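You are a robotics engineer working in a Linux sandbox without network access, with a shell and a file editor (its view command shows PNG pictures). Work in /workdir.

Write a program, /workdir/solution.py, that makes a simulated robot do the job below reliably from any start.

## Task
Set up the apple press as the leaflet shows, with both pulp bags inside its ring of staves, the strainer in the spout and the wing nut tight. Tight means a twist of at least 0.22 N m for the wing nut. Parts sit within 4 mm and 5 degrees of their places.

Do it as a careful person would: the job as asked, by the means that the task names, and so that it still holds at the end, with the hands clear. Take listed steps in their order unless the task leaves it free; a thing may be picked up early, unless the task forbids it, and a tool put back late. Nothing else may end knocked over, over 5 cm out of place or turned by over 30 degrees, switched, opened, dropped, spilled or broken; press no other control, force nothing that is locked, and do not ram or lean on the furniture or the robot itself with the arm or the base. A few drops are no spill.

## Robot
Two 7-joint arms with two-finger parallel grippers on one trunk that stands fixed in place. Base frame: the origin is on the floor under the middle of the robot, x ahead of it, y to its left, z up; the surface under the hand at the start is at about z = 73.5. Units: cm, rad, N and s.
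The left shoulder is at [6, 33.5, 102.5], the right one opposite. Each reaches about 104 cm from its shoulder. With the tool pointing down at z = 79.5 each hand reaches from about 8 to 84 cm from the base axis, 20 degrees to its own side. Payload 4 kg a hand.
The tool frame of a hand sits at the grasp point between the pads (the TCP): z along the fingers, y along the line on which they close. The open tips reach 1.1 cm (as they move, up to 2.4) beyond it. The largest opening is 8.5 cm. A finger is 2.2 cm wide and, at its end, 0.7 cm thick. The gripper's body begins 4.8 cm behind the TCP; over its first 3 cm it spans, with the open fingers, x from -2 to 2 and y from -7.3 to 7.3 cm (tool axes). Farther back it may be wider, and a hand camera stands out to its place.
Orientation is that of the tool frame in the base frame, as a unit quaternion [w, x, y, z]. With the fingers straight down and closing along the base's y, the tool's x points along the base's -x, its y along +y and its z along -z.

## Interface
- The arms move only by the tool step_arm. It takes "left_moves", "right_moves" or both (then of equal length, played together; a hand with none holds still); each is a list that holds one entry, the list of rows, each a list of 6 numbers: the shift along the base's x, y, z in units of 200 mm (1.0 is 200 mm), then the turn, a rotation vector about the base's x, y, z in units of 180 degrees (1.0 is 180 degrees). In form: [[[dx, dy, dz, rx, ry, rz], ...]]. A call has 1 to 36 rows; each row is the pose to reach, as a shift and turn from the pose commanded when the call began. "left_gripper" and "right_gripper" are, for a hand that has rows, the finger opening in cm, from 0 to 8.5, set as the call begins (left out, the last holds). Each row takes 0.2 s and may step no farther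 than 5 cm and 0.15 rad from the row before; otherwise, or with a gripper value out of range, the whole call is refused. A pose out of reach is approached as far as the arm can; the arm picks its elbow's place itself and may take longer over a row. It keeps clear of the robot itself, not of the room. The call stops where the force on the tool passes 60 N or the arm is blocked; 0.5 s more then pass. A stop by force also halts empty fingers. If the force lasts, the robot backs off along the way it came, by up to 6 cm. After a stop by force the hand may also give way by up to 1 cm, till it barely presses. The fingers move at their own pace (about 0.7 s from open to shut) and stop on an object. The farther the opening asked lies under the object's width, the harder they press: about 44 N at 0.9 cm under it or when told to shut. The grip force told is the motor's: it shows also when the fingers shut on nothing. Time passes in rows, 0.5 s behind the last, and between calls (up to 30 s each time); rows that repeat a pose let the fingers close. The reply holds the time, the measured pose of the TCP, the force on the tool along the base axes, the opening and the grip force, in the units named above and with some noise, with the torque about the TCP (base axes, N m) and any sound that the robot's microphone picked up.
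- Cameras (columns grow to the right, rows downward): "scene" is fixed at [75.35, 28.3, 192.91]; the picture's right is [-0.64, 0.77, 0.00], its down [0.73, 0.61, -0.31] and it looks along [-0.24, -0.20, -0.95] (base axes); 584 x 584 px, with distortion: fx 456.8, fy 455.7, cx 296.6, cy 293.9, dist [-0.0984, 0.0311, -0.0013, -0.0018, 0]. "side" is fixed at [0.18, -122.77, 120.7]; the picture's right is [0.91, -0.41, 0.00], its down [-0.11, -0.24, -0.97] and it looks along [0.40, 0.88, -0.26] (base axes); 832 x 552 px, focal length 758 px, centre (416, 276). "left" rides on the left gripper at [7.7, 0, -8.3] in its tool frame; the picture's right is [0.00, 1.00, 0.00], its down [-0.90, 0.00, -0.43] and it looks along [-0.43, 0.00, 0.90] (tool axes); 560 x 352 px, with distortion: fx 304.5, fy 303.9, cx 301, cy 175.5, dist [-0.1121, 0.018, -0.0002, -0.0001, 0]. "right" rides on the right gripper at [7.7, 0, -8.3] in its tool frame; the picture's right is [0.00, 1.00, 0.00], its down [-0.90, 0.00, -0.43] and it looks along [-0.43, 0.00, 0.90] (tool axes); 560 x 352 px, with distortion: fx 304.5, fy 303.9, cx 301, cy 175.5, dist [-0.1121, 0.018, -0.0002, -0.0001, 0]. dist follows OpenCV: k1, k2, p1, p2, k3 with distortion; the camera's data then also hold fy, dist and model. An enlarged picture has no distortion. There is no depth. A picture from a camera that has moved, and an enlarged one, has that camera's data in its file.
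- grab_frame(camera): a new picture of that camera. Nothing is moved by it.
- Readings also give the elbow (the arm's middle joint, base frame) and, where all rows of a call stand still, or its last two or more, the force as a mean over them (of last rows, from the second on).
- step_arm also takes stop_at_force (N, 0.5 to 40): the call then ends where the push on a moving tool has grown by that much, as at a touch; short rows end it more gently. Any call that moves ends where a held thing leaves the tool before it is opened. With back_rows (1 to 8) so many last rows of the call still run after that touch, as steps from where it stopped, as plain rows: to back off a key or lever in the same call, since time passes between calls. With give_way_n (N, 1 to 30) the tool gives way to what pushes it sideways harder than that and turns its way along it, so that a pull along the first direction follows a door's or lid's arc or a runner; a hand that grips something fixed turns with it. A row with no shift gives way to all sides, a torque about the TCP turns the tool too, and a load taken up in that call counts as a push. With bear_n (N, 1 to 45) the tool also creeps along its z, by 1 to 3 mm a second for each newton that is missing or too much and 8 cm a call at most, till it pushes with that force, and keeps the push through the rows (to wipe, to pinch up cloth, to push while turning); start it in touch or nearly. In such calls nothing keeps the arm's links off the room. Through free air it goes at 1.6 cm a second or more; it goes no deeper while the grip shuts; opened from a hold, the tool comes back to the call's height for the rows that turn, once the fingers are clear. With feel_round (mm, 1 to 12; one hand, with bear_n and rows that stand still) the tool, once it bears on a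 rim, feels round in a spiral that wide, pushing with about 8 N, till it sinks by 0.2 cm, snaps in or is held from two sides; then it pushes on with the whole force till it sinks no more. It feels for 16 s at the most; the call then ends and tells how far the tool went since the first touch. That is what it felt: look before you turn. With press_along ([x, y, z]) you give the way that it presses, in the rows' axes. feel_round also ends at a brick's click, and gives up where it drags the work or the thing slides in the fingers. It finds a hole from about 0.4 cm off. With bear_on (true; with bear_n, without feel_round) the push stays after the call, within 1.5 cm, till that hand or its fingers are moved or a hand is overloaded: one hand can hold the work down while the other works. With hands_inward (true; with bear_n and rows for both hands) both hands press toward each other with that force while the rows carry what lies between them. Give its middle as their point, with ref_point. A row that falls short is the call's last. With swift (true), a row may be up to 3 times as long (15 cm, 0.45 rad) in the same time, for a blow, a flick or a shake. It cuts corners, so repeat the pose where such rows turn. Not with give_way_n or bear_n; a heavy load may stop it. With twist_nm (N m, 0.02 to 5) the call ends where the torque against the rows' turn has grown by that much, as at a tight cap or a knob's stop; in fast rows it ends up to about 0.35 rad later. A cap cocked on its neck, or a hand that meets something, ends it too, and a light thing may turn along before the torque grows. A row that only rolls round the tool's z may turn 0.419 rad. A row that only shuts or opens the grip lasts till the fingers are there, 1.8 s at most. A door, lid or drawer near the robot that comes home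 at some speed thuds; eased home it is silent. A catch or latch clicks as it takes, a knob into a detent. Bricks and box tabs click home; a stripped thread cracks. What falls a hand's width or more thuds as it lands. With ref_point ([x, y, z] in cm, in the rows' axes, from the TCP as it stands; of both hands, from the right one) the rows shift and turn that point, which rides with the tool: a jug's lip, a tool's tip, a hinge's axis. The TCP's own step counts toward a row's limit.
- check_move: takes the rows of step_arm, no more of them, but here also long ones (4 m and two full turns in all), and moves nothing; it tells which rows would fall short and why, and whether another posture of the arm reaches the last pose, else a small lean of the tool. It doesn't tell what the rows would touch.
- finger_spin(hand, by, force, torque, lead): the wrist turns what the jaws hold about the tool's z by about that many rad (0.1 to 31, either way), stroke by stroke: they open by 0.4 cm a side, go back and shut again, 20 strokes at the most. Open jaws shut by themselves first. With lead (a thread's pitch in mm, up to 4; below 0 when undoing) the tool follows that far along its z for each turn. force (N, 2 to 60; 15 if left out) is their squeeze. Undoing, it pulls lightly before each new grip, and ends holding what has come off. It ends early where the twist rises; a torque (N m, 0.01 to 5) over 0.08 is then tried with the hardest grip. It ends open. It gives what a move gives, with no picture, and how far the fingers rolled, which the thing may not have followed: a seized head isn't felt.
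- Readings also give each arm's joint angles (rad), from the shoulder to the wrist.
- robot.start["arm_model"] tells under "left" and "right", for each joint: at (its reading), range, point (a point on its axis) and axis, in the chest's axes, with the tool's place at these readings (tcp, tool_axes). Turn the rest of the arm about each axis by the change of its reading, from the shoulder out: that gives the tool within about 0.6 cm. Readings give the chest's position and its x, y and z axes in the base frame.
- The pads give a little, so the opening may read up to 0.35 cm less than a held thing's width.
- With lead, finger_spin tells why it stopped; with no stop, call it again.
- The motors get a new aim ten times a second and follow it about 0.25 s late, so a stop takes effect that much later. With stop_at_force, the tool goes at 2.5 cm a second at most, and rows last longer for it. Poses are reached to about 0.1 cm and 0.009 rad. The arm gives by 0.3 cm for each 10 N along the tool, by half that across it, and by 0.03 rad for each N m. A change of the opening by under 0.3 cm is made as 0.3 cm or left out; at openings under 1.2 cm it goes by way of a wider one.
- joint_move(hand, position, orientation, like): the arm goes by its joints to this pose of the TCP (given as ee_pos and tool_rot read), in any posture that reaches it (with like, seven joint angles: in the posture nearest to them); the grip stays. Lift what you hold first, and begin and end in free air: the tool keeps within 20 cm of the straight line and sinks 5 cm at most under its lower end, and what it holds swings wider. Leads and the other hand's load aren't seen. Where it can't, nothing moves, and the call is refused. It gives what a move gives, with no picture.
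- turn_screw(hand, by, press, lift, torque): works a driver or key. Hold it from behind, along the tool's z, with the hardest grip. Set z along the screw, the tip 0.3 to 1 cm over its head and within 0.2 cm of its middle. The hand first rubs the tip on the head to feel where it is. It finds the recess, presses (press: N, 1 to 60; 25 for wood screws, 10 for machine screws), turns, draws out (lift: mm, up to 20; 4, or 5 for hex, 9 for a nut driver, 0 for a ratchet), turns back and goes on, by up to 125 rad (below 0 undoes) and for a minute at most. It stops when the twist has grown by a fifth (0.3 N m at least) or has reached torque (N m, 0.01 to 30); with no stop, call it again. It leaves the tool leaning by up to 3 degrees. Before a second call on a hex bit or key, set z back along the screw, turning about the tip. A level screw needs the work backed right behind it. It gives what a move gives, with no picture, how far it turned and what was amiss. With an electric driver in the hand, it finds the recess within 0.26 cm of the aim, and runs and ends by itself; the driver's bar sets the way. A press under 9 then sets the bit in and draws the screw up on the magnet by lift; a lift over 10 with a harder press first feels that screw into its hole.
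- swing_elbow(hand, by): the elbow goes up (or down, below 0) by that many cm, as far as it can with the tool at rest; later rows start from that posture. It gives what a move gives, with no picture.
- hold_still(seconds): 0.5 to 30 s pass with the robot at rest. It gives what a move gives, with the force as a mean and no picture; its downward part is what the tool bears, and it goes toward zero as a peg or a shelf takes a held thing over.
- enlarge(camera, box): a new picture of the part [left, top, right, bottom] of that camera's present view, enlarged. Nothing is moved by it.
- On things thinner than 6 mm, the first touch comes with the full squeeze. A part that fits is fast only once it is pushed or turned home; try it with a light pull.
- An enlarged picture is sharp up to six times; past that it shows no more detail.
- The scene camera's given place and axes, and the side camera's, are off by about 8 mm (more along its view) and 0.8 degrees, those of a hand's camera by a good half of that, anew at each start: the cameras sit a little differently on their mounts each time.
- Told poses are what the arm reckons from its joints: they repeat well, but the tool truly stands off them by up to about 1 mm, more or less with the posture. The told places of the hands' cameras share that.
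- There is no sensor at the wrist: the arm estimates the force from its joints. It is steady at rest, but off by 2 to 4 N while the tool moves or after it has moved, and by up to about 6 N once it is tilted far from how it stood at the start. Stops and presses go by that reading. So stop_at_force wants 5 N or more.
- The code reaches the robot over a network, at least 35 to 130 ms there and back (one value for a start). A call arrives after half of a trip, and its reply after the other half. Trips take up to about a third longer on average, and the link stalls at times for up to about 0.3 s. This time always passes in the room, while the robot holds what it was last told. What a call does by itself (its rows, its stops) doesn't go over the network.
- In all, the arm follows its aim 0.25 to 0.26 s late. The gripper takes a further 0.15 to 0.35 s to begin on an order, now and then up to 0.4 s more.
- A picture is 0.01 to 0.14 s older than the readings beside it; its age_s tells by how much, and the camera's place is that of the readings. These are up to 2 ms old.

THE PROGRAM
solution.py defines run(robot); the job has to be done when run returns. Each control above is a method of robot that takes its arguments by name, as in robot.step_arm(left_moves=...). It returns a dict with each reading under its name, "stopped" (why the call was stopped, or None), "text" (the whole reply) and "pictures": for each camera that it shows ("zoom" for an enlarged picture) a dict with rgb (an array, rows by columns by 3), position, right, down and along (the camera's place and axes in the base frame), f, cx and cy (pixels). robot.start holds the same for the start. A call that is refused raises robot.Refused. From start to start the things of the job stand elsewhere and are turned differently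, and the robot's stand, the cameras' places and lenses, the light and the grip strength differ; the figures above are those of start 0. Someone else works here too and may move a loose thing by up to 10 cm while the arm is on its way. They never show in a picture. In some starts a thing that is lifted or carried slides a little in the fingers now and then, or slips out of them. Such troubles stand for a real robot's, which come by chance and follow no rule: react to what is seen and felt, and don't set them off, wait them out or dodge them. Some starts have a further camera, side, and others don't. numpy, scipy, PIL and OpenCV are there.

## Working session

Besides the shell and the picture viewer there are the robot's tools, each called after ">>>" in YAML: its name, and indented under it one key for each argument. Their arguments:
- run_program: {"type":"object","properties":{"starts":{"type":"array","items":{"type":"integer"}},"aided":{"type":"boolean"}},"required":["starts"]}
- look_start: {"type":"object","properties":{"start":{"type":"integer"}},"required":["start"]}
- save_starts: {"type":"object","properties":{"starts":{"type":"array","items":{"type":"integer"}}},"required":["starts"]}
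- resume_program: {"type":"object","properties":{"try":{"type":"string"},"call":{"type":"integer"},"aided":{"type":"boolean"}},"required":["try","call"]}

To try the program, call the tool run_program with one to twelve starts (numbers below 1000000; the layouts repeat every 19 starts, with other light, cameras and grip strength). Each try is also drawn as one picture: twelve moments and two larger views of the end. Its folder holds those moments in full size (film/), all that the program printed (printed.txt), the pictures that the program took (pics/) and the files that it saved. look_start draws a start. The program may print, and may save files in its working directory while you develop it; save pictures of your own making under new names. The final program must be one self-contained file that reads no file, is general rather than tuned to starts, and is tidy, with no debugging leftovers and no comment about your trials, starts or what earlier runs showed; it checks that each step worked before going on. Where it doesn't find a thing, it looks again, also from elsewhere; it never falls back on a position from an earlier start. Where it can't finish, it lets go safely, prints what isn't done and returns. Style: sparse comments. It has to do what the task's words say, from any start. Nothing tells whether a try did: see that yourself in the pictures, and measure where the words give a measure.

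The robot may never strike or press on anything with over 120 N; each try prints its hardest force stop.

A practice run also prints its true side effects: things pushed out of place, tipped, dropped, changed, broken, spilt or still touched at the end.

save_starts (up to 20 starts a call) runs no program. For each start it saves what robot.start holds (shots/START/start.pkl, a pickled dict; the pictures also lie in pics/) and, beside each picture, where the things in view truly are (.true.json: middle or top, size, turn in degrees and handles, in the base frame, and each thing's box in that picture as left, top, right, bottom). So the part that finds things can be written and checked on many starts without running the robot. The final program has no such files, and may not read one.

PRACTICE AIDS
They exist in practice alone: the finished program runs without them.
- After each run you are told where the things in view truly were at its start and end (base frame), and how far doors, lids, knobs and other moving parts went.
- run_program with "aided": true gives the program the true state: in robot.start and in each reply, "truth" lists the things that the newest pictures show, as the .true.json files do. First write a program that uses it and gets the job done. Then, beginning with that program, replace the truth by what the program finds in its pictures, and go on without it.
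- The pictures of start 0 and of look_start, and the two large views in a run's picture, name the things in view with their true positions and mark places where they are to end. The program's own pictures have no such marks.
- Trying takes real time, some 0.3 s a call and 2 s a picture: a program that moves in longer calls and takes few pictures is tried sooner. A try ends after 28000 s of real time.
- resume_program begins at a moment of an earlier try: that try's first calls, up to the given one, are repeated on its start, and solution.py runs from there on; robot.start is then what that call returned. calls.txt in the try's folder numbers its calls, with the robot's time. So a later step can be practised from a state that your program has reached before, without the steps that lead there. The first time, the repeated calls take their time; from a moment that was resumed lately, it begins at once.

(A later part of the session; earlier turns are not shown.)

>>> run_program:
  starts: [126,127,128,129,130,131,132,133,134,135,136,137]

```text
start 126: the program ran to its end; ended at 1345 s after 604 calls; force stops 0; side effects: none; picture: runs/038_start126/film.png
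truly, at the start (base frame, cm): apple press pan middle [55.9, -0.7, 83.4], turned -82.0 degrees; beech stave middle [53.1, 24.0, 79.6], turned -11.0 degrees; beech stave middle [58.4, 22.9, 79.6], turned -11.0 degrees; beech stave middle [63.7, 21.8, 79.6], turned -11.0 degrees; beech stave middle [52.1, 18.9, 79.6], turned -11.0 degrees; beech stave middle [57.4, 17.8, 79.6], turned -11.0 degrees; beech stave middle [62.7, 16.7, 79.6], turned -11.0 degrees; beech stave middle [49.5, -18.2, 79.6], turned 3.0 degrees; beech stave middle [54.9, -17.9, 79.6], turned 3.0 degrees; beech stave middle [60.3, -17.6, 79.6], turned 3.0 degrees; beech stave middle [49.7, -23.4, 79.6], turned 3.0 degrees; beech stave middle [55.1, -23.1, 79.6], turned 3.0 degrees; beech stave middle [60.5, -22.8, 79.6], turned 3.0 degrees; apple pulp bag middle [42.0, 32.4, 76.5], turned -152.0 degrees; apple pulp bag middle [39.9, 51.1, 76.5], turned 66.0 degrees; spout strainer middle [39.2, 22.3, 75.8], turned -92.0 degrees
truly, at the end (base frame, cm): apple press pan middle [55.9, -0.7, 83.4], turned -82.0 degrees; beech stave middle [56.4, -6.4, 84.0], turned 173.0 degrees; beech stave middle [59.5, -6.0, 84.0], turned -157.0 degrees; beech stave middle [62.6, 1.9, 84.0], turned -67.0 degrees; beech stave middle [57.8, 5.5, 84.0], turned -7.0 degrees; beech stave middle [60.7, 4.3, 84.0], turned -37.0 degrees; beech stave middle [63.0, -1.2, 84.0], turned -97.0 degrees; beech stave middle [53.5, -5.3, 84.0], turned 143.0 degrees; beech stave middle [51.1, 0.2, 84.0], turned 83.0 degrees; beech stave middle [61.9, -4.1, 84.0], turned 53.0 degrees; beech stave middle [51.6, -2.9, 84.0], turned 113.0 degrees; beech stave middle [52.3, 3.1, 84.0], turned 53.0 degrees; beech stave middle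 [54.7, 5.0, 84.0], turned 23.0 degrees; apple pulp bag middle [56.9, 2.4, 81.5], turned 95.0 degrees; apple pulp bag middle [57.5, -3.2, 81.5], turned -80.0 degrees; spout strainer middle [45.2, -2.2, 80.4], turned 98.0 degrees
[603] done

start 127: the program ran to its end; ended at 1392 s after 630 calls; force stops 0; side effects: none; picture: runs/038_start127/film.png
truly, at the start (base frame, cm): apple press pan middle [64.4, 13.7, 83.4], turned -92.0 degrees; beech stave middle [59.3, 34.9, 79.6], turned 11.0 degrees; beech stave middle [64.6, 35.9, 79.6], turned 11.0 degrees; beech stave middle [69.9, 37.0, 79.6], turned 11.0 degrees; beech stave middle [60.3, 29.8, 79.6], turned 11.0 degrees; beech stave middle [65.6, 30.8, 79.6], turned 11.0 degrees; beech stave middle [70.9, 31.9, 79.6], turned 11.0 degrees; beech stave middle [60.7, -3.1, 79.6], turned -18.0 degrees; beech stave middle [65.8, -4.8, 79.6], turned -18.0 degrees; beech stave middle [71.0, -6.5, 79.6], turned -18.0 degrees; beech stave middle [59.1, -8.1, 79.6], turned -18.0 degrees; beech stave middle [64.2, -9.8, 79.6], turned -18.0 degrees; beech stave middle [69.4, -11.4, 79.6], turned -18.0 degrees; apple pulp bag middle [44.6, 45.7, 76.5], turned -31.0 degrees; apple pulp bag middle [45.7, 58.8, 76.5], turned -105.0 degrees; spout strainer middle [43.2, 30.6, 75.8], turned -116.0 degrees
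truly, at the end (base frame, cm): apple press pan middle [64.4, 13.7, 83.4], turned -92.0 degrees; beech stave middle [67.3, 19.4, 84.0], turned -17.0 degrees; beech stave middle [70.0, 17.7, 84.0], turned -47.0 degrees; beech stave middle [71.4, 15.0, 84.0], turned -77.0 degrees; beech stave middle [63.8, 7.9, 84.0], turned -18.0 degrees; beech stave middle [66.9, 7.8, 84.0], turned -168.0 degrees; beech stave middle [69.6, 9.3, 84.0], turned 43.0 degrees; beech stave middle [61.5, 18.0, 84.0], turned 43.0 degrees; beech stave middle [64.3, 19.5, 84.0], turned 13.0 degrees; beech stave middle [71.3, 11.9, 84.0], turned 73.0 degrees; beech stave middle [59.9, 15.4, 84.0], turned -107.0 degrees; beech stave middle [59.7, 12.3, 84.0], turned -78.0 degrees; beech stave middle [61.2, 9.6, 84.0], turned -47.0 degrees; apple pulp bag middle [65.9, 16.5, 81.5], turned 86.0 degrees; apple pulp bag middle [65.7, 10.7, 81.5], turned -90.0 degrees; spout strainer middle [53.6, 14.1, 80.4], turned 88.0 degrees
[623] done

start 128: the program ran to its end; ended at 1340 s after 583 calls; force stops 0; side effects: none; picture: runs/038_start128/film.png
truly, at the start (base frame, cm): apple press pan middle [49.6, 13.1, 83.4], turned -97.0 degrees; beech stave middle [43.7, 35.7, 79.6], turned 4.0 degrees; beech stave middle [49.1, 36.1, 79.6], turned 4.0 degrees; beech stave middle [54.5, 36.4, 79.6], turned 4.0 degrees; beech stave middle [44.1, 30.5, 79.6], turned 4.0 degrees; beech stave middle [49.5, 30.9, 79.6], turned 4.0 degrees; beech stave middle [54.9, 31.2, 79.6], turned 4.0 degrees; beech stave middle [45.1, -2.9, 79.6], turned 0.0 degrees; beech stave middle [50.5, -2.9, 79.6], turned 0.0 degrees; beech stave middle [55.9, -2.9, 79.6], turned 0.0 degrees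; beech stave middle [45.1, -8.1, 79.6], turned 0.0 degrees; beech stave middle [50.5, -8.1, 79.6], turned 0.0 degrees; beech stave middle [55.9, -8.1, 79.6], turned 0.0 degrees; apple pulp bag middle [33.8, 48.4, 76.5], turned -33.0 degrees; apple pulp bag middle [49.6, 47.5, 76.5], turned 75.0 degrees; spout strainer middle [33.0, 34.5, 75.8], turned -93.0 degrees
truly, at the end (base frame, cm): apple press pan middle [49.6, 13.1, 83.4], turned -97.0 degrees; beech stave middle [45.3, 15.3, 84.0], turned -112.0 degrees; beech stave middle [44.9, 12.2, 84.0], turned 98.0 degrees; beech stave middle [53.1, 18.5, 84.0], turned -22.0 degrees; beech stave middle [47.2, 17.7, 84.0], turned 38.0 degrees; beech stave middle [50.0, 18.9, 84.0], turned -173.0 degrees; beech stave middle [48.5, 7.4, 84.0], turned -22.0 degrees; beech stave middle [55.6, 16.6, 84.0], turned 127.0 degrees; beech stave middle [56.8, 13.7, 84.0], turned -82.0 degrees; beech stave middle [56.4, 10.7, 84.0], turned 68.0 degrees; beech stave middle [46.1, 9.3, 84.0], turned 128.0 degrees; beech stave middle [51.6, 7.0, 84.0], turned 8.0 degrees; beech stave middle [54.5, 8.2, 84.0], turned -142.0 degrees; apple pulp bag middle [51.3, 15.8, 81.5], turned 82.0 degrees; apple pulp bag middle [50.4, 10.0, 81.5], turned -96.0 degrees; spout strainer middle [38.9, 14.5, 80.4], turned -97.0 degrees
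[582] done

start 129: the program ran to its end; ended at 1437 s after 637 calls; force stops 0; side effects: none; picture: runs/038_start129/film.png
truly, at the start (base frame, cm): apple press pan middle [63.2, 16.6, 83.4], turned -96.0 degrees; beech stave middle [54.5, 38.5, 79.6], turned -1.0 degrees; beech stave middle [59.9, 38.4, 79.6], turned -1.0 degrees; beech stave middle [65.3, 38.3, 79.6], turned -1.0 degrees; beech stave middle [54.4, 33.3, 79.6], turned -1.0 degrees; beech stave middle [59.8, 33.2, 79.6], turned -1.0 degrees; beech stave middle [65.2, 33.1, 79.6], turned -1.0 degrees; beech stave middle [50.0, -6.4, 79.6], turned 31.0 degrees; beech stave middle [54.6, -3.7, 79.6], turned 31.0 degrees; beech stave middle [59.3, -0.9, 79.6], turned 31.0 degrees; beech stave middle [52.6, -10.9, 79.6], turned 31.0 degrees; beech stave middle [57.3, -8.2, 79.6], turned 31.0 degrees; beech stave middle [61.9, -5.4, 79.6], turned 31.0 degrees; apple pulp bag middle [46.5, 51.9, 76.5], turned -156.0 degrees; apple pulp bag middle [55.0, 62.2, 76.5], turned -180.0 degrees; spout strainer middle [43.5, 38.8, 75.8], turned -79.0 degrees
truly, at the end (base frame, cm): apple press pan middle [63.2, 16.6, 83.4], turned -96.0 degrees; beech stave middle [58.5, 15.6, 84.0], turned 99.0 degrees; beech stave middle [62.2, 11.0, 84.0], turned -21.0 degrees; beech stave middle [68.1, 11.8, 84.0], turned 39.0 degrees; beech stave middle [58.8, 18.7, 84.0], turned 69.0 degrees; beech stave middle [63.5, 22.4, 84.0], turned 9.0 degrees; beech stave middle [69.1, 20.3, 84.0], turned -51.0 degrees; beech stave middle [60.6, 21.2, 84.0], turned 39.0 degrees; beech stave middle [66.6, 22.1, 84.0], turned -21.0 degrees; beech stave middle [70.3, 17.4, 84.0], turned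 -81.0 degrees; beech stave middle [59.7, 12.8, 84.0], turned -51.0 degrees; beech stave middle [65.3, 10.6, 84.0], turned 8.0 degrees; beech stave middle [70.0, 14.3, 84.0], turned 69.0 degrees; apple pulp bag middle [64.9, 19.4, 81.5], turned 81.0 degrees; apple pulp bag middle [64.3, 13.6, 81.5], turned -94.0 degrees; spout strainer middle [52.5, 17.9, 80.4], turned -96.0 degrees
[274] Trouble: the stave slipped out of the fingers
[634] done

start 130: the program ran to its end; ended at 1441 s after 640 calls; force stops 0; side effects: none; picture: runs/038_start130/film.png
truly, at the start (base frame, cm): apple press pan middle [65.0, 12.9, 83.4], turned -85.0 degrees; beech stave middle [60.4, 37.7, 79.6], turned -8.0 degrees; beech stave middle [65.7, 36.9, 79.6], turned -8.0 degrees; beech stave middle [71.1, 36.1, 79.6], turned -8.0 degrees; beech stave middle [59.6, 32.5, 79.6], turned -8.0 degrees; beech stave middle [65.0, 31.8, 79.6], turned -8.0 degrees; beech stave middle [70.3, 31.0, 79.6], turned -8.0 degrees; beech stave middle [59.4, -4.1, 79.6], turned -4.0 degrees; beech stave middle [64.7, -4.4, 79.6], turned -4.0 degrees; beech stave middle [70.1, -4.8, 79.6], turned -4.0 degrees; beech stave middle [59.0, -9.3, 79.6], turned -4.0 degrees; beech stave middle [64.4, -9.6, 79.6], turned -4.0 degrees; beech stave middle [69.8, -10.0, 79.6], turned -4.0 degrees; apple pulp bag middle [57.1, 56.8, 76.5], turned 71.0 degrees; apple pulp bag middle [42.0, 49.3, 76.5], turned 131.0 degrees; spout strainer middle [51.4, 36.6, 75.8], turned -90.0 degrees
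truly, at the end (base frame, cm): apple press pan middle [65.0, 12.9, 83.4], turned -85.0 degrees; beech stave middle [65.1, 7.0, 84.0], turned -10.0 degrees; beech stave middle [68.2, 7.3, 84.0], turned 20.0 degrees; beech stave middle [72.1, 11.9, 84.0], turned -100.0 degrees; beech stave middle [67.2, 18.9, 84.0], turned -10.0 degrees; beech stave middle [70.1, 17.5, 84.0], turned -40.0 degrees; beech stave middle [71.8, 15.0, 84.0], turned -70.0 degrees; beech stave middle [61.6, 16.8, 84.0], turned -130.0 degrees; beech stave middle [64.1, 18.6, 84.0], turned 20.0 degrees; beech stave middle [70.8, 9.1, 84.0], turned 50.0 degrees; beech stave middle [60.3, 14.0, 84.0], turned -100.0 degrees; beech stave middle [60.5, 10.9, 84.0], turned -70.0 degrees; beech stave middle [62.3, 8.4, 84.0], turned -40.0 degrees; apple pulp bag middle [66.1, 15.8, 81.5], turned 93.0 degrees; apple pulp bag middle [66.6, 10.1, 81.5], turned -82.0 degrees; spout strainer middle [54.2, 11.9, 80.4], turned 95.0 degrees
[450] Trouble: the block slipped out of the fingers
[634] done

start 131: the program ran to its end; ended at 1358 s after 605 calls; force stops 0; side effects: none; picture: runs/038_start131/film.png
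truly, at the start (base frame, cm): apple press pan middle [60.6, 16.2, 83.4], turned 89.0 degrees; beech stave middle [54.4, 40.6, 79.6], turned -7.0 degrees; beech stave middle [59.8, 39.9, 79.6], turned -7.0 degrees; beech stave middle [65.2, 39.2, 79.6], turned -7.0 degrees; beech stave middle [53.8, 35.4, 79.6], turned -7.0 degrees; beech stave middle [59.2, 34.8, 79.6], turned -7.0 degrees; beech stave middle [64.5, 34.1, 79.6], turned -7.0 degrees; beech stave middle [52.1, -6.0, 79.6], turned 15.0 degrees; beech stave middle [57.3, -4.6, 79.6], turned 15.0 degrees; beech stave middle [62.5, -3.2, 79.6], turned 15.0 degrees; beech stave middle [53.5, -11.0, 79.6], turned 15.0 degrees; beech stave middle [58.7, -9.6, 79.6], turned 15.0 degrees; beech stave middle [63.9, -8.2, 79.6], turned 15.0 degrees; apple pulp bag middle [49.7, 49.3, 76.5], turned 107.0 degrees; apple pulp bag middle [45.9, 63.4, 76.5], turned 63.0 degrees; spout strainer middle [42.5, 32.1, 75.8], turned -93.0 degrees
truly, at the end (base frame, cm): apple press pan middle [60.6, 16.2, 83.4], turned 89.0 degrees; beech stave middle [57.8, 10.6, 84.0], turned -16.0 degrees; beech stave middle [60.8, 10.5, 84.0], turned -166.0 degrees; beech stave middle [65.2, 14.6, 84.0], turned -107.0 degrees; beech stave middle [61.2, 22.0, 84.0], turned -16.0 degrees; beech stave middle [63.8, 20.4, 84.0], turned -47.0 degrees; beech stave middle [65.2, 17.7, 84.0], turned -77.0 degrees; beech stave middle [55.3, 20.6, 84.0], turned -137.0 degrees; beech stave middle [58.1, 22.1, 84.0], turned -167.0 degrees; beech stave middle [63.5, 12.0, 84.0], turned 44.0 degrees; beech stave middle [53.7, 18.0, 84.0], turned -106.0 degrees; beech stave middle [53.6, 14.9, 84.0], turned -76.0 degrees; beech stave middle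 [55.1, 12.1, 84.0], turned -46.0 degrees; apple pulp bag middle [59.6, 19.2, 81.5], turned 85.0 degrees; apple pulp bag middle [59.3, 13.4, 81.5], turned -92.0 degrees; spout strainer middle [71.4, 16.0, 80.4], turned -92.0 degrees
[600] done

start 132: the program ran to its end; ended at 1360 s after 612 calls; force stops 0; side effects: none; picture: runs/038_start132/film.png
truly, at the start (base frame, cm): apple press pan middle [64.3, 1.6, 83.4], turned -89.0 degrees; beech stave middle [58.9, 24.6, 79.6], turned -6.0 degrees; beech stave middle [64.3, 24.0, 79.6], turned -6.0 degrees; beech stave middle [69.7, 23.5, 79.6], turned -6.0 degrees; beech stave middle [58.4, 19.4, 79.6], turned -6.0 degrees; beech stave middle [63.7, 18.9, 79.6], turned -6.0 degrees; beech stave middle [69.1, 18.3, 79.6], turned -6.0 degrees; beech stave middle [61.6, -14.8, 79.6], turned 5.0 degrees; beech stave middle [67.0, -14.4, 79.6], turned 5.0 degrees; beech stave middle [72.4, -13.9, 79.6], turned 5.0 degrees; beech stave middle [62.0, -20.0, 79.6], turned 5.0 degrees; beech stave middle [67.4, -19.5, 79.6], turned 5.0 degrees; beech stave middle [72.8, -19.1, 79.6], turned 5.0 degrees; apple pulp bag middle [51.0, 36.7, 76.5], turned -177.0 degrees; apple pulp bag middle [53.3, 49.5, 76.5], turned -110.0 degrees; spout strainer middle [51.7, 21.9, 75.8], turned -89.0 degrees
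truly, at the end (base frame, cm): apple press pan middle [64.3, 1.6, 83.4], turned -89.0 degrees; beech stave middle [63.8, 7.4, 84.0], turned 16.0 degrees; beech stave middle [64.0, -4.2, 84.0], turned -14.0 degrees; beech stave middle [69.6, 5.9, 84.0], turned -44.0 degrees; beech stave middle [61.3, -2.7, 84.0], turned -44.0 degrees; beech stave middle [66.9, 7.4, 84.0], turned -14.0 degrees; beech stave middle [71.2, 3.3, 84.0], turned -74.0 degrees; beech stave middle [61.2, 5.8, 84.0], turned 46.0 degrees; beech stave middle [67.1, -4.1, 84.0], turned 16.0 degrees; beech stave middle [71.3, 0.1, 84.0], turned 76.0 degrees; beech stave middle [59.7, 3.1, 84.0], turned -104.0 degrees; beech stave middle [59.7, -0.1, 84.0], turned 106.0 degrees; beech stave middle [69.8, -2.6, 84.0], turned 46.0 degrees; apple pulp bag middle [65.9, -1.4, 81.5], turned -85.0 degrees; apple pulp bag middle [65.4, 4.5, 81.5], turned 89.0 degrees; spout strainer middle [53.5, 1.4, 80.4], turned 91.0 degrees
[605] done

start 133: the program ran to its end; ended at 1557 s after 666 calls; force stops 0; side effects: none; picture: runs/038_start133/film.png
truly, at the start (base frame, cm): apple press pan middle [54.5, 2.1, 83.4], turned -90.0 degrees; beech stave middle [46.2, 31.7, 79.6], turned 6.0 degrees; beech stave middle [51.5, 32.3, 79.6], turned 6.0 degrees; beech stave middle [56.9, 32.9, 79.6], turned 6.0 degrees; beech stave middle [46.8, 26.5, 79.6], turned 6.0 degrees; beech stave middle [52.1, 27.1, 79.6], turned 6.0 degrees; beech stave middle [57.5, 27.7, 79.6], turned 6.0 degrees; beech stave middle [34.9, -14.0, 79.6], turned 1.0 degrees; beech stave middle [40.3, -13.9, 79.6], turned 1.0 degrees; beech stave middle [45.7, -13.8, 79.6], turned 1.0 degrees; beech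 stave middle [35.0, -19.2, 79.6], turned 1.0 degrees; beech stave middle [40.4, -19.1, 79.6], turned 1.0 degrees; beech stave middle [45.8, -19.0, 79.6], turned 1.0 degrees; apple pulp bag middle [34.2, 8.1, 76.5], turned 154.0 degrees; apple pulp bag middle [33.6, 53.8, 76.5], turned 16.0 degrees; spout strainer middle [34.6, 27.8, 75.8], turned -95.0 degrees
truly, at the end (base frame, cm): apple press pan middle [54.5, 2.1, 83.4], turned -90.0 degrees; beech stave middle [51.5, 6.4, 84.0], turned 45.0 degrees; beech stave middle [57.2, -3.7, 84.0], turned 15.0 degrees; beech stave middle [61.5, 3.7, 84.0], turned -75.0 degrees; beech stave middle [54.1, -3.7, 84.0], turned 165.0 degrees; beech stave middle [60.0, 6.3, 84.0], turned 135.0 degrees; beech stave middle [61.5, 0.5, 84.0], turned -105.0 degrees; beech stave middle [54.2, 7.9, 84.0], turned -165.0 degrees; beech stave middle [51.5, -2.1, 84.0], turned 135.0 degrees; beech stave middle [59.9, -2.1, 84.0], turned -135.0 degrees; beech stave middle [49.9, 3.7, 84.0], turned -105.0 degrees; beech stave middle [49.9, 0.6, 84.0], turned 105.0 degrees; beech stave middle [57.3, 7.9, 84.0], turned 165.0 degrees; apple pulp bag middle [55.7, -0.8, 81.5], turned -89.0 degrees; apple pulp bag middle [55.7, 4.9, 81.5], turned 88.0 degrees; spout strainer middle [43.7, 2.1, 80.4], turned 90.0 degrees
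[117] Trouble: the pulp bag slipped out of the fingers
[665] done

start 134: the program ran to its end; ended at 1354 s after 604 calls; force stops 0; side effects: none; picture: runs/038_start134/film.png
truly, at the start (base frame, cm): apple press pan middle [55.6, 8.3, 83.4], turned -89.0 degrees; beech stave middle [49.2, 37.0, 79.6], turned -10.0 degrees; beech stave middle [54.5, 36.1, 79.6], turned -10.0 degrees; beech stave middle [59.8, 35.2, 79.6], turned -10.0 degrees; beech stave middle [48.3, 31.9, 79.6], turned -10.0 degrees; beech stave middle [53.6, 31.0, 79.6], turned -10.0 degrees; beech stave middle [59.0, 30.1, 79.6], turned -10.0 degrees; beech stave middle [46.8, -8.7, 79.6], turned -5.0 degrees; beech stave middle [52.2, -9.2, 79.6], turned -5.0 degrees; beech stave middle [57.5, -9.6, 79.6], turned -5.0 degrees; beech stave middle [46.4, -13.9, 79.6], turned -5.0 degrees; beech stave middle [51.7, -14.3, 79.6], turned -5.0 degrees; beech stave middle [57.1, -14.8, 79.6], turned -5.0 degrees; apple pulp bag middle [74.3, 44.7, 76.5], turned 99.0 degrees; apple pulp bag middle [77.5, 31.7, 76.5], turned 54.0 degrees; spout strainer middle [37.0, 34.1, 75.8], turned -78.0 degrees
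truly, at the end (base frame, cm): apple press pan middle [55.6, 8.3, 83.4], turned -89.0 degrees; beech stave middle [55.4, 2.6, 84.0], turned -14.0 degrees; beech stave middle [58.4, 2.6, 84.0], turned -164.0 degrees; beech stave middle [62.6, 6.8, 84.0], turned -105.0 degrees; beech stave middle [58.3, 14.1, 84.0], turned -14.0 degrees; beech stave middle [61.0, 12.6, 84.0], turned -44.0 degrees; beech stave middle [62.6, 9.9, 84.0], turned -74.0 degrees; beech stave middle [52.5, 12.5, 84.0], turned -134.0 degrees; beech stave middle [55.2, 14.1, 84.0], turned 16.0 degrees; beech stave middle [61.1, 4.2, 84.0], turned 46.0 degrees; beech stave middle [51.0, 9.8, 84.0], turned -104.0 degrees; beech stave middle [51.1, 6.7, 84.0], turned 106.0 degrees; beech stave middle [52.7, 4.0, 84.0], turned -44.0 degrees; apple pulp bag middle [56.8, 5.4, 81.5], turned -90.0 degrees; apple pulp bag middle [57.1, 11.2, 81.5], turned 88.0 degrees; spout strainer middle [44.8, 8.2, 80.4], turned 91.0 degrees
[602] done

start 135: the program ran to its end; ended at 1323 s after 584 calls; force stops 0; side effects: none; picture: runs/038_start135/film.png
truly, at the start (base frame, cm): apple press pan middle [53.0, 4.7, 83.4], turned -97.0 degrees; beech stave middle [49.4, 26.2, 79.6], turned -1.0 degrees; beech stave middle [54.8, 26.0, 79.6], turned -1.0 degrees; beech stave middle [60.2, 25.9, 79.6], turned -1.0 degrees; beech stave middle [49.3, 21.0, 79.6], turned -1.0 degrees; beech stave middle [54.7, 20.8, 79.6], turned -1.0 degrees; beech stave middle [60.1, 20.7, 79.6], turned -1.0 degrees; beech stave middle [38.8, -12.5, 79.6], turned 2.0 degrees; beech stave middle [44.2, -12.3, 79.6], turned 2.0 degrees; beech stave middle [49.6, -12.2, 79.6], turned 2.0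 degrees; beech stave middle [39.0, -17.7, 79.6], turned 2.0 degrees; beech stave middle [44.4, -17.5, 79.6], turned 2.0 degrees; beech stave middle [49.8, -17.4, 79.6], turned 2.0 degrees; apple pulp bag middle [30.9, 35.7, 76.5], turned -60.0 degrees; apple pulp bag middle [44.6, 45.8, 76.5], turned 163.0 degrees; spout strainer middle [41.1, 28.3, 75.8], turned -93.0 degrees
truly, at the end (base frame, cm): apple press pan middle [53.1, 4.7, 83.4], turned -97.0 degrees; beech stave middle [56.5, 10.1, 84.0], turned -22.0 degrees; beech stave middle [55.1, -1.3, 84.0], turned -172.0 degrees; beech stave middle [57.9, -0.1, 84.0], turned 38.0 degrees; beech stave middle [52.1, -0.9, 84.0], turned -22.0 degrees; beech stave middle [60.2, 5.4, 84.0], turned -81.0 degrees; beech stave middle [59.8, 2.4, 84.0], turned -112.0 degrees; beech stave middle [50.5, 9.3, 84.0], turned -142.0 degrees; beech stave middle [53.4, 10.5, 84.0], turned 8.0 degrees; beech stave middle [58.9, 8.3, 84.0], turned -52.0 degrees; beech stave middle [48.7, 6.8, 84.0], turned 68.0 degrees; beech stave middle [48.3, 3.7, 84.0], turned 99.0 degrees; beech stave middle [49.6, 0.9, 84.0], turned -52.0 degrees; apple pulp bag middle [54.6, 7.4, 81.5], turned 81.0 degrees; apple pulp bag middle [53.9, 1.7, 81.5], turned -96.0 degrees; spout strainer middle [42.3, 6.0, 80.4], turned 83.0 degrees
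[583] done

start 136: the program ran to its end; ended at 1312 s after 598 calls; force stops 0; side effects: none; picture: runs/038_start136/film.png
truly, at the start (base frame, cm): apple press pan middle [55.5, 10.6, 83.4], turned -94.0 degrees; beech stave middle [53.9, 32.7, 79.6], turned 12.0 degrees; beech stave middle [59.2, 33.9, 79.6], turned 12.0 degrees; beech stave middle [64.5, 35.0, 79.6], turned 12.0 degrees; beech stave middle [55.0, 27.6, 79.6], turned 12.0 degrees; beech stave middle [60.3, 28.8, 79.6], turned 12.0 degrees; beech stave middle [65.6, 30.0, 79.6], turned 12.0 degrees; beech stave middle [54.3, -6.6, 79.6], turned 7.0 degrees; beech stave middle [59.6, -6.0, 79.6], turned 7.0 degrees; beech stave middle [65.0, -5.3, 79.6], turned 7.0 degrees; beech stave middle [54.9, -11.8, 79.6], turned 7.0 degrees; beech stave middle [60.3, -11.1, 79.6], turned 7.0 degrees; beech stave middle [65.6, -10.5, 79.6], turned 7.0 degrees; apple pulp bag middle [65.9, 44.7, 76.5], turned 102.0 degrees; apple pulp bag middle [54.3, 46.6, 76.5], turned -47.0 degrees; spout strainer middle [43.1, 36.0, 75.8], turned -128.0 degrees
truly, at the end (base frame, cm): apple press pan middle [55.5, 10.6, 83.4], turned -94.0 degrees; beech stave middle [54.7, 4.8, 84.0], turned -19.0 degrees; beech stave middle [57.8, 4.7, 84.0], turned -169.0 degrees; beech stave middle [60.6, 6.0, 84.0], turned 41.0 degrees; beech stave middle [61.2, 14.4, 84.0], turned 131.0 degrees; beech stave middle [62.5, 11.6, 84.0], turned -79.0 degrees; beech stave middle [62.3, 8.6, 84.0], turned -109.0 degrees; beech stave middle [52.8, 15.0, 84.0], turned 41.0 degrees; beech stave middle [55.5, 16.4, 84.0], turned 11.0 degrees; beech stave middle [58.6, 16.2, 84.0], turned -19.0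 degrees; beech stave middle [51.0, 12.4, 84.0], turned -109.0 degrees; beech stave middle [50.8, 9.4, 84.0], turned -79.0 degrees; beech stave middle [52.1, 6.6, 84.0], turned 130.0 degrees; apple pulp bag middle [56.9, 13.4, 81.5], turned 82.0 degrees; apple pulp bag middle [56.4, 7.6, 81.5], turned -93.0 degrees; spout strainer middle [44.7, 11.4, 80.4], turned 86.0 degrees
[595] done

start 137: the program ran to its end; ended at 1344 s after 604 calls; force stops 0; side effects: none; picture: runs/038_start137/film.png
truly, at the start (base frame, cm): apple press pan middle [50.0, 12.5, 83.4], turned -91.0 degrees; beech stave middle [52.6, 37.2, 79.6], turned 21.0 degrees; beech stave middle [57.7, 39.1, 79.6], turned 21.0 degrees; beech stave middle [62.7, 41.0, 79.6], turned 21.0 degrees; beech stave middle [54.5, 32.3, 79.6], turned 21.0 degrees; beech stave middle [59.5, 34.2, 79.6], turned 21.0 degrees; beech stave middle [64.6, 36.1, 79.6], turned 21.0 degrees; beech stave middle [51.1, -2.8, 79.6], turned -1.0 degrees; beech stave middle [56.5, -2.8, 79.6], turned -1.0 degrees; beech stave middle [61.9, -2.9, 79.6], turned -1.0 degrees; beech stave middle [51.0, -8.0, 79.6], turned -1.0 degrees; beech stave middle [56.4, -8.0, 79.6], turned -1.0 degrees; beech stave middle [61.8, -8.1, 79.6], turned -1.0 degrees; apple pulp bag middle [35.8, 51.4, 76.5], turned 0.0 degrees; apple pulp bag middle [41.0, 63.9, 76.5], turned 38.0 degrees; spout strainer middle [42.7, 34.4, 75.8], turned -100.0 degrees
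truly, at the end (base frame, cm): apple press pan middle [50.0, 12.5, 83.4], turned -91.0 degrees; beech stave middle [49.6, 6.7, 84.0], turned 165.0 degrees; beech stave middle [52.7, 6.7, 84.0], turned 14.0 degrees; beech stave middle [55.4, 8.2, 84.0], turned 44.0 degrees; beech stave middle [55.5, 16.6, 84.0], turned 134.0 degrees; beech stave middle [57.0, 13.9, 84.0], turned 104.0 degrees; beech stave middle [56.9, 10.8, 84.0], turned -106.0 degrees; beech stave middle [47.0, 16.7, 84.0], turned 44.0 degrees; beech stave middle [49.7, 18.3, 84.0], turned 14.0 degrees; beech stave middle [52.8, 18.2, 84.0], turned -16.0 degrees; beech stave middle [45.4, 14.0, 84.0], turned 74.0 degrees; beech stave middle [45.4, 10.9, 84.0], turned -76.0 degrees; beech stave middle [46.9, 8.2, 84.0], turned -46.0 degrees; apple pulp bag middle [51.5, 15.3, 81.5], turned 87.0 degrees; apple pulp bag middle [51.2, 9.4, 81.5], turned -89.0 degrees; spout strainer middle [39.2, 12.6, 80.4], turned 89.0 degrees
[110] Trouble: the pulp bag has been moved
[603] done
```

```bash
cd /workdir; ls runs/038_start129 | head -20; cat runs/038_start129/printed.txt | cut -c1-200 | head; tail -30 runs/038_start129/calls.txt | cut -c1-220; cd w; cat ends.py; python ends.py 038
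```

```text
calls.txt
film
film.png
log.txt
out.pkl
pics
printed.txt
side_end.png
solution.py
[274] Trouble: the stave slipped out of the fingers
[634] done
606 1392.4 s step_arm
607 1395.8 s step_arm
608 1397.2 s step_arm
609 1398.6 s step_arm
610 1400.0 s step_arm
611 1401.5 s step_arm
612 1402.9 s step_arm
613 1404.3 s step_arm
614 1405.7 s step_arm
615 1407.1 s step_arm
616 1408.5 s step_arm
617 1409.9 s step_arm
618 1411.3 s step_arm
619 1412.8 s step_arm
620 1414.2 s step_arm
621 1415.6 s step_arm
622 1417.0 s step_arm
623 1418.4 s step_arm
624 1420.3 s step_arm
625 1421.5 s step_arm
626 1422.9 s step_arm
627 1423.0 s enlarge
628 1424.4 s step_arm
629 1426.1 s step_arm
630 1429.1 s joint_move
631 1429.2 s enlarge
632 1431.4 s joint_move
633 1431.5 s enlarge
634 1436.9 s joint_move
635 1437.0 s enlarge
import sys,glob,cv2,numpy as np
ims=[]
for d in sorted(glob.glob('/workdir/runs/%s_start*'%sys.argv[1])):
    f=glob.glob(d+'/side_end.png')
    if f:
        im=cv2.imread(f[0]); h,w=im.shape[:2]; im=im[:,(w-h)//2:(w+h)//2]; im=cv2.resize(im,(400,400),interpolation=cv2.INTER_AREA)
    else: im=np.zeros((400,400,3),np.uint8)
    cv2.putText(im,d.split('start')[-1],(3,18),0,.7,(0,255,255),2); ims.append(im)
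while len(ims)%5: ims.append(0*ims[0])
cv2.imwrite('a.png',np.vstack([np.hstack(ims[i:i+5]) for i in range(0,len(ims),5)]))
```

View /workdir/w/a.png

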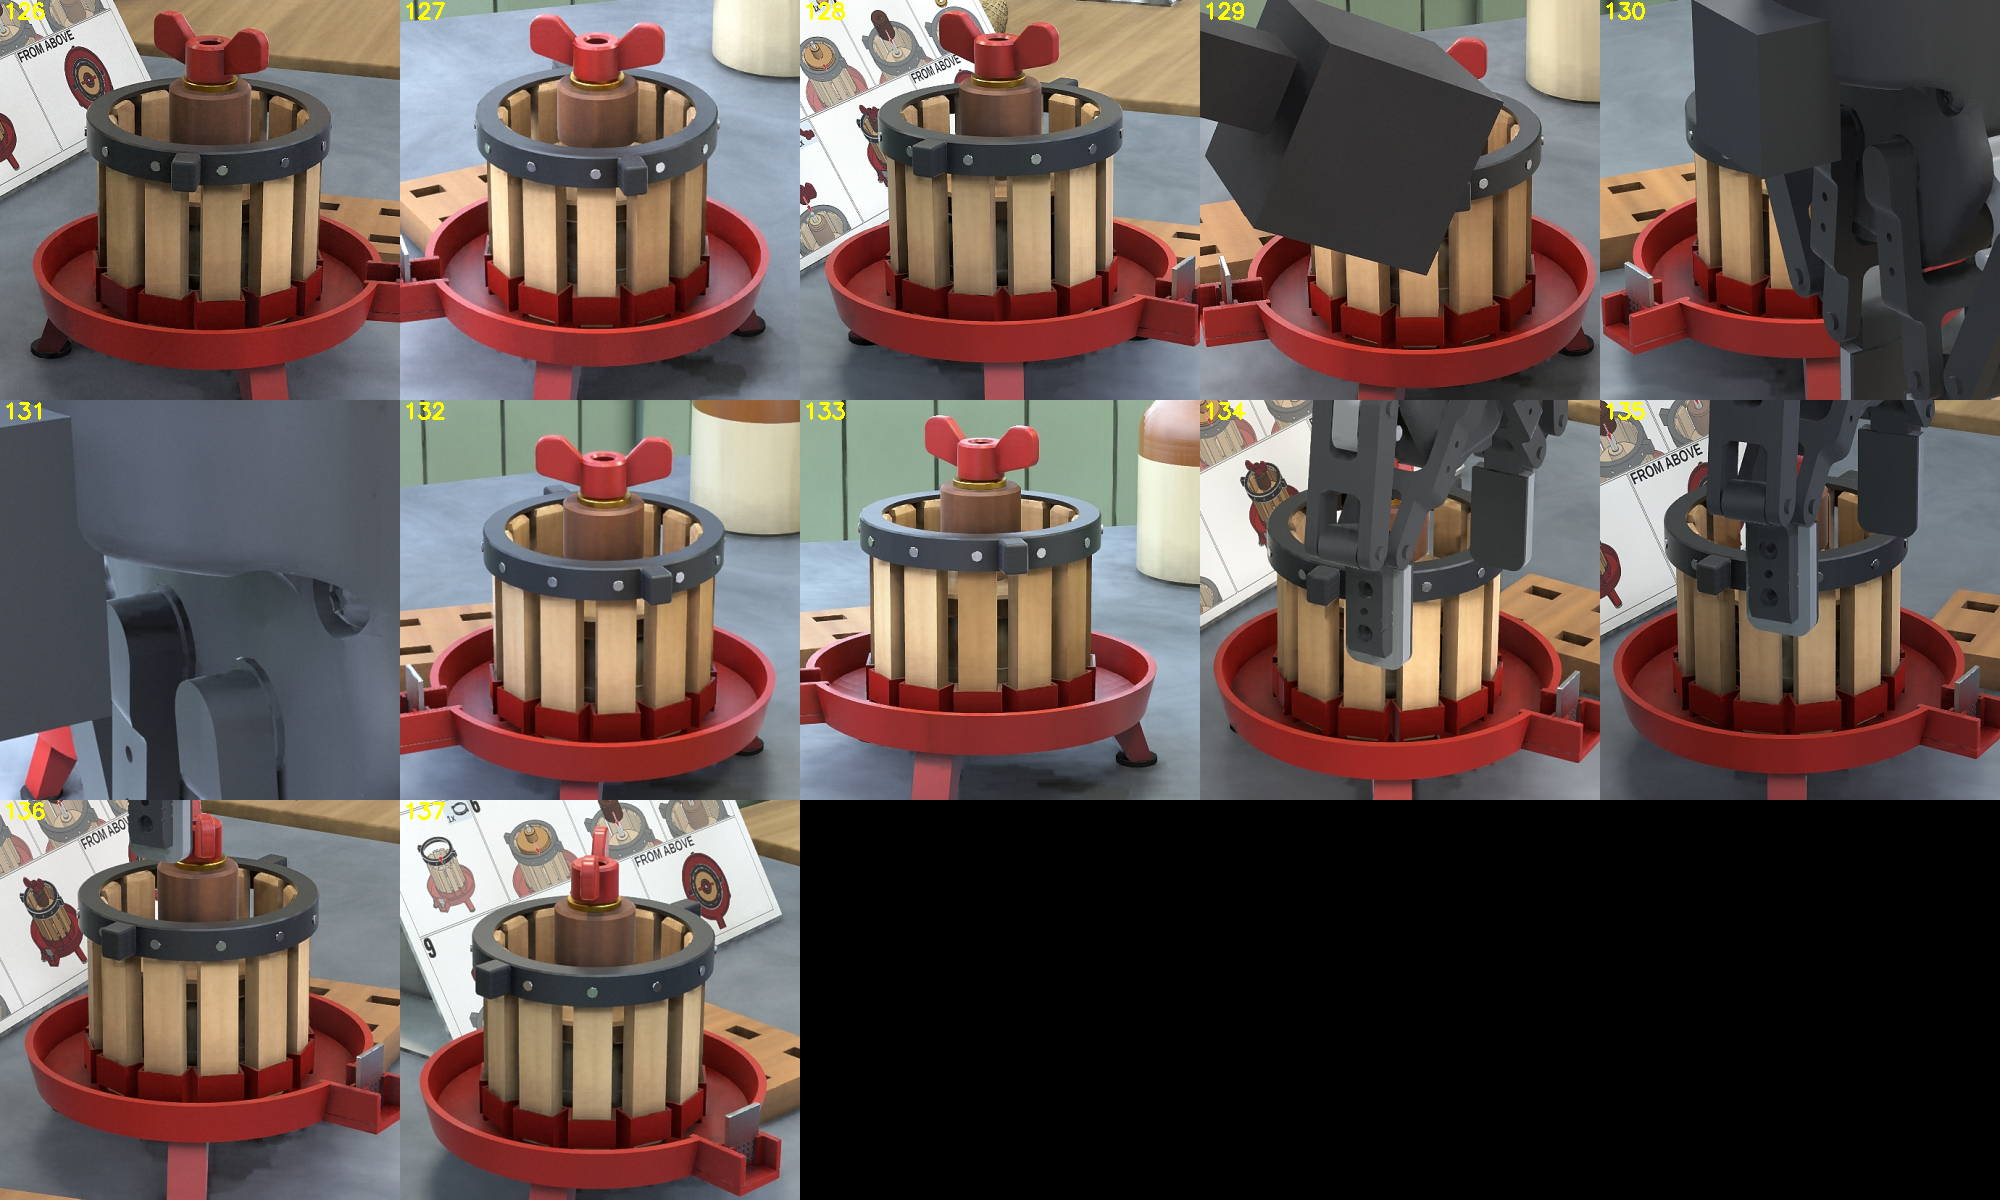

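```bash
cd /workdir; ls runs/038_start131/film | head -30; ls runs/038_start131/pics | head -4; for s in 131 132; do echo == $s; grep -E 'PLAN pulp|HOLD pulp|LOWERED pulp|fit pulp bag|fit pan' runs/038_start$s/log.txt | awk -F'[][]' '$2>80 && $2<150' | cut -c1-190 | head -24; done
```

```text
00_0s.png
01_45s.png
02_99s.png
03_163s.png
04_234s.png
05_337s.png
06_423s.png
07_587s.png
08_803s.png
09_988s.png
10_1165s.png
11_1358s.png
000_left.json
000_left.png
000_right.json
000_right.png
== 131
[84] fit pan pics [31] (59.38 16.30 73.50 y-1.8 t0.0) moved [-0.04  0.07  0.  ] [0.   0.   0.09] sup 0.89
[84] PLAN pulp bag left cost 1.6 w 3.9 g 29 table (48.37 62.13 79.82 y-26.8 t20.0) pull [0. 0.] -> pan (56.55 13.48 84.82 y178.1 t20.0) slack 0
[89] fit pulp bag pics [32] (45.92 63.39 73.50 y63.3 t0.0) moved [0.03 0.01 0.  ] [0.   0.   0.11] sup 0.76
[89] fit pulp bag pics [32] (45.93 63.39 73.50 y63.4 t0.7) moved [ 0.01  0.   -0.  ] [0.46 0.73 0.12] sup 0.73
[100] fit pulp bag pics [33, 34] (59.07 13.31 94.54 y-93.2 t3.1) moved [-0.26 -0.04  0.05] [ 0.13  3.17 -1.25] sup 0.61
[100] fit pulp bag pics [33, 34] (59.09 13.29 94.52 y-93.7 t3.1) moved [-0.24 -0.05  0.03] [ 0.13  3.1  -1.68] sup 0.58
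[100] fit pulp bag pics [33, 34] (59.32 13.40 94.48 y-90.5 t1.8) moved [-0.01  0.05 -0.01] [0.04 1.83 1.43] sup 0.81
[100] fit pulp bag pics [33, 34] (59.14 13.27 94.49 y-94.2 t3.0) moved [-0.19 -0.07 -0.  ] [ 0.14  3.06 -2.21] sup 0.55
[100] HOLD pulp bag pic 34 0.75 (dz0.06 x0.15 p1.8 y1.4)
[100] fit pan pics [34] (59.40 16.25 73.50 y-1.7 t0.0) moved [-0.02  0.02  0.  ] [0.  0.  0.2] sup 0.90
[102] LOWERED pulp bag short 0.04 offset [-0.01  0.02  0.  ]
[105] fit pulp bag pics [35] (59.24 13.31 78.50 y-91.9 t0.0) moved [-0.08 -0.08  0.  ] [ 0.    0.   -0.03] sup 0.74
[105] fit pulp bag pics [35] (59.33 13.38 78.50 y-91.9 t1.1) moved [-0. -0.  0.] [-0.45 -7.17 -0.05] sup 0.76
[105] fit pan pics [35] (59.41 16.27 73.50 y-1.5 t0.0) moved [-0.01  0.04  0.  ] [0.   0.   0.45] sup 0.93
[105] PLAN pulp bag left cost 2.2 w 3.9 g 5 table (47.05 48.50 79.82 y17.1 t20.0) pull [0. 0.] -> pan (56.74 19.17 84.82 y-1.9 t20.0) slack 0
[110] fit pulp bag pics [36] (49.73 49.29 73.50 y107.0 t0.0) moved [ 0.02 -0.03  0.  ] [ 0.    0.   -0.05] sup 0.96
[121] fit pulp bag pics [37, 38] (59.46 19.12 94.67 y89.7 t1.6) moved [0.05 0.07 0.18] [-0.09 -1.71  1.78] sup 0.97
[121] fit pulp bag pics [37, 38] (59.45 19.12 94.67 y89.7 t1.6) moved [0.05 0.07 0.18] [-0.09 -1.71  1.78] sup 0.97
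[121] fit pulp bag pics [37, 38] (59.45 19.12 94.66 y89.8 t1.5) moved [0.04 0.07 0.17] [-0.09 -1.62  1.81] sup 0.97
[121] fit pulp bag pics [37, 38] (59.70 18.96 94.80 y85.8 t4.1) moved [ 0.29 -0.1   0.31] [-0.12 -4.27 -2.14] sup 0.57
[121] HOLD pulp bag pic 38 0.96 (dz0.11 x0.10 p1.7 y1.8)
[121] fit pan pics [38] (59.41 16.27 73.50 y-1.6 t0.0) moved [-0.01  0.04  0.  ] [0.   0.   0.28] sup 0.78
[123] LOWERED pulp bag short 0.21 offset [-0.02  0.04  0.  ]
[126] fit pulp bag pics [39] (59.53 19.20 78.50 y85.3 t0.0) moved [0.02 0.12 0.  ] [ 0.   0.  -2.8] sup 0.91
== 132
[83] fit pan pics [30] (65.46 1.49 73.50 y-178.9 t0.0) moved [ 0.02 -0.06  0.  ] [0.   0.   0.02] sup 0.98
[88] fit pan pics [31] (65.46 1.51 73.50 y-178.9 t0.0) moved [ 0.02 -0.04  0.  ] [ 0.  0. -0.] sup 0.92
[88] PLAN pulp bag left cost 1.6 w 3.9 g 29 table (50.78 39.33 79.82 y93.2 t20.0) pull [0. 0.] -> pan (62.71 -1.35 84.82 y-178.9 t20.0) slack 0
[93] fit pulp bag pics [32] (50.95 36.57 73.50 y-177.3 t0.0) moved [0.01 0.02 0.  ] [ 0.    0.   -0.49] sup 0.88
[105] fit pulp bag pics [33, 34] (65.28 -1.33 94.46 y-90.2 t2.7) moved [-0.21 -0.05 -0.05] [-0.04  2.87 -1.37] sup 0.42
[105] fit pulp bag pics [33, 34] (65.28 -1.33 94.46 y-90.2 t2.7) moved [-0.21 -0.06 -0.06] [-0.04  2.83 -1.41] sup 0.41
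[105] fit pulp bag pics [33, 34] (65.25 -1.31 94.49 y-89.6 t2.8) moved [-0.24 -0.03 -0.03] [-0.05  2.99 -0.78] sup 0.44
[105] fit pulp bag pics [33, 34] (65.41 -1.36 94.53 y-91.0 t0.7) moved [-0.07 -0.08  0.01] [ 0.02  0.88 -2.21] sup 0.35
[105] HOLD pulp bag pic 34 0.50 (dz0.05 x0.04 p2.9 y-1.4)
[105] fit pan pics [34] (65.40 1.46 73.50 y-179.0 t0.0) moved [-0.04 -0.09  0.  ] [ 0.    0.   -0.02] sup 0.90
[108] LOWERED pulp bag short 0.16 offset [-0.04 -0.09  0.  ]
[111] fit pulp bag pics [35] (65.62 -1.54 78.50 y-85.0 t0.0) moved [ 0.13 -0.24  0.  ] [0.   0.   3.99] sup 0.96
[111] fit pan pics [35] (65.45 1.46 73.50 y-179.0 t0.0) moved [ 0.01 -0.09  0.  ] [ 0.    0.   -0.07] sup 0.90
[111] PLAN pulp bag left cost 1.6 w 3.9 g 17 table (55.93 48.41 79.82 y-20.1 t20.0) pull [0. 0.] -> pan (62.61 4.35 84.82 y-178.9 t20.0) slack 0
[116] fit pulp bag pics [36] (53.27 49.37 73.50 y-110.3 t0.0) moved [-0.05  0.01  0.  ] [ 0.    0.   -0.21] sup 0.87
[127] fit pulp bag pics [37, 38] (65.10 4.43 94.51 y92.5 t3.1) moved [-0.25  0.04  0.01] [-0.09  3.01  1.21] sup 0.72
[127] fit pulp bag pics [37, 38] (65.06 4.39 94.55 y91.6 t3.2) moved [-0.28  0.01  0.04] [-0.07  3.1   0.32] sup 0.75
[127] fit pulp bag pics [37, 38] (65.15 4.47 94.47 y93.5 t2.9) moved [-0.19  0.08 -0.04] [-0.1   2.8   2.22] sup 0.65
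[127] fit pulp bag pics [37, 38] (65.25 4.35 94.49 y90.3 t2.2) moved [-0.1  -0.04 -0.02] [-0.03  2.1  -1.  ] sup 0.76
[127] HOLD pulp bag pic 38 0.67 (dz0.12 x0.02 p3.0 y1.2)
[127] fit pan pics [38] (65.41 1.47 73.50 y-179.0 t0.0) moved [-0.03 -0.08  0.  ] [ 0.    0.   -0.01] sup 0.92
[129] LOWERED pulp bag short 0.21 offset [-0.03 -0.08  0.  ]
[132] fit pulp bag pics [39] (65.30 4.43 78.50 y89.0 t0.0) moved [-0.09  0.03  0.  ] [ 0.    0.   -2.05] sup 0.94
[132] fit pan pics [39] (65.43 1.48 73.50 y-179.0 t0.0) moved [-0.01 -0.07  0.  ] [ 0.    0.   -0.06] sup 0.92
```

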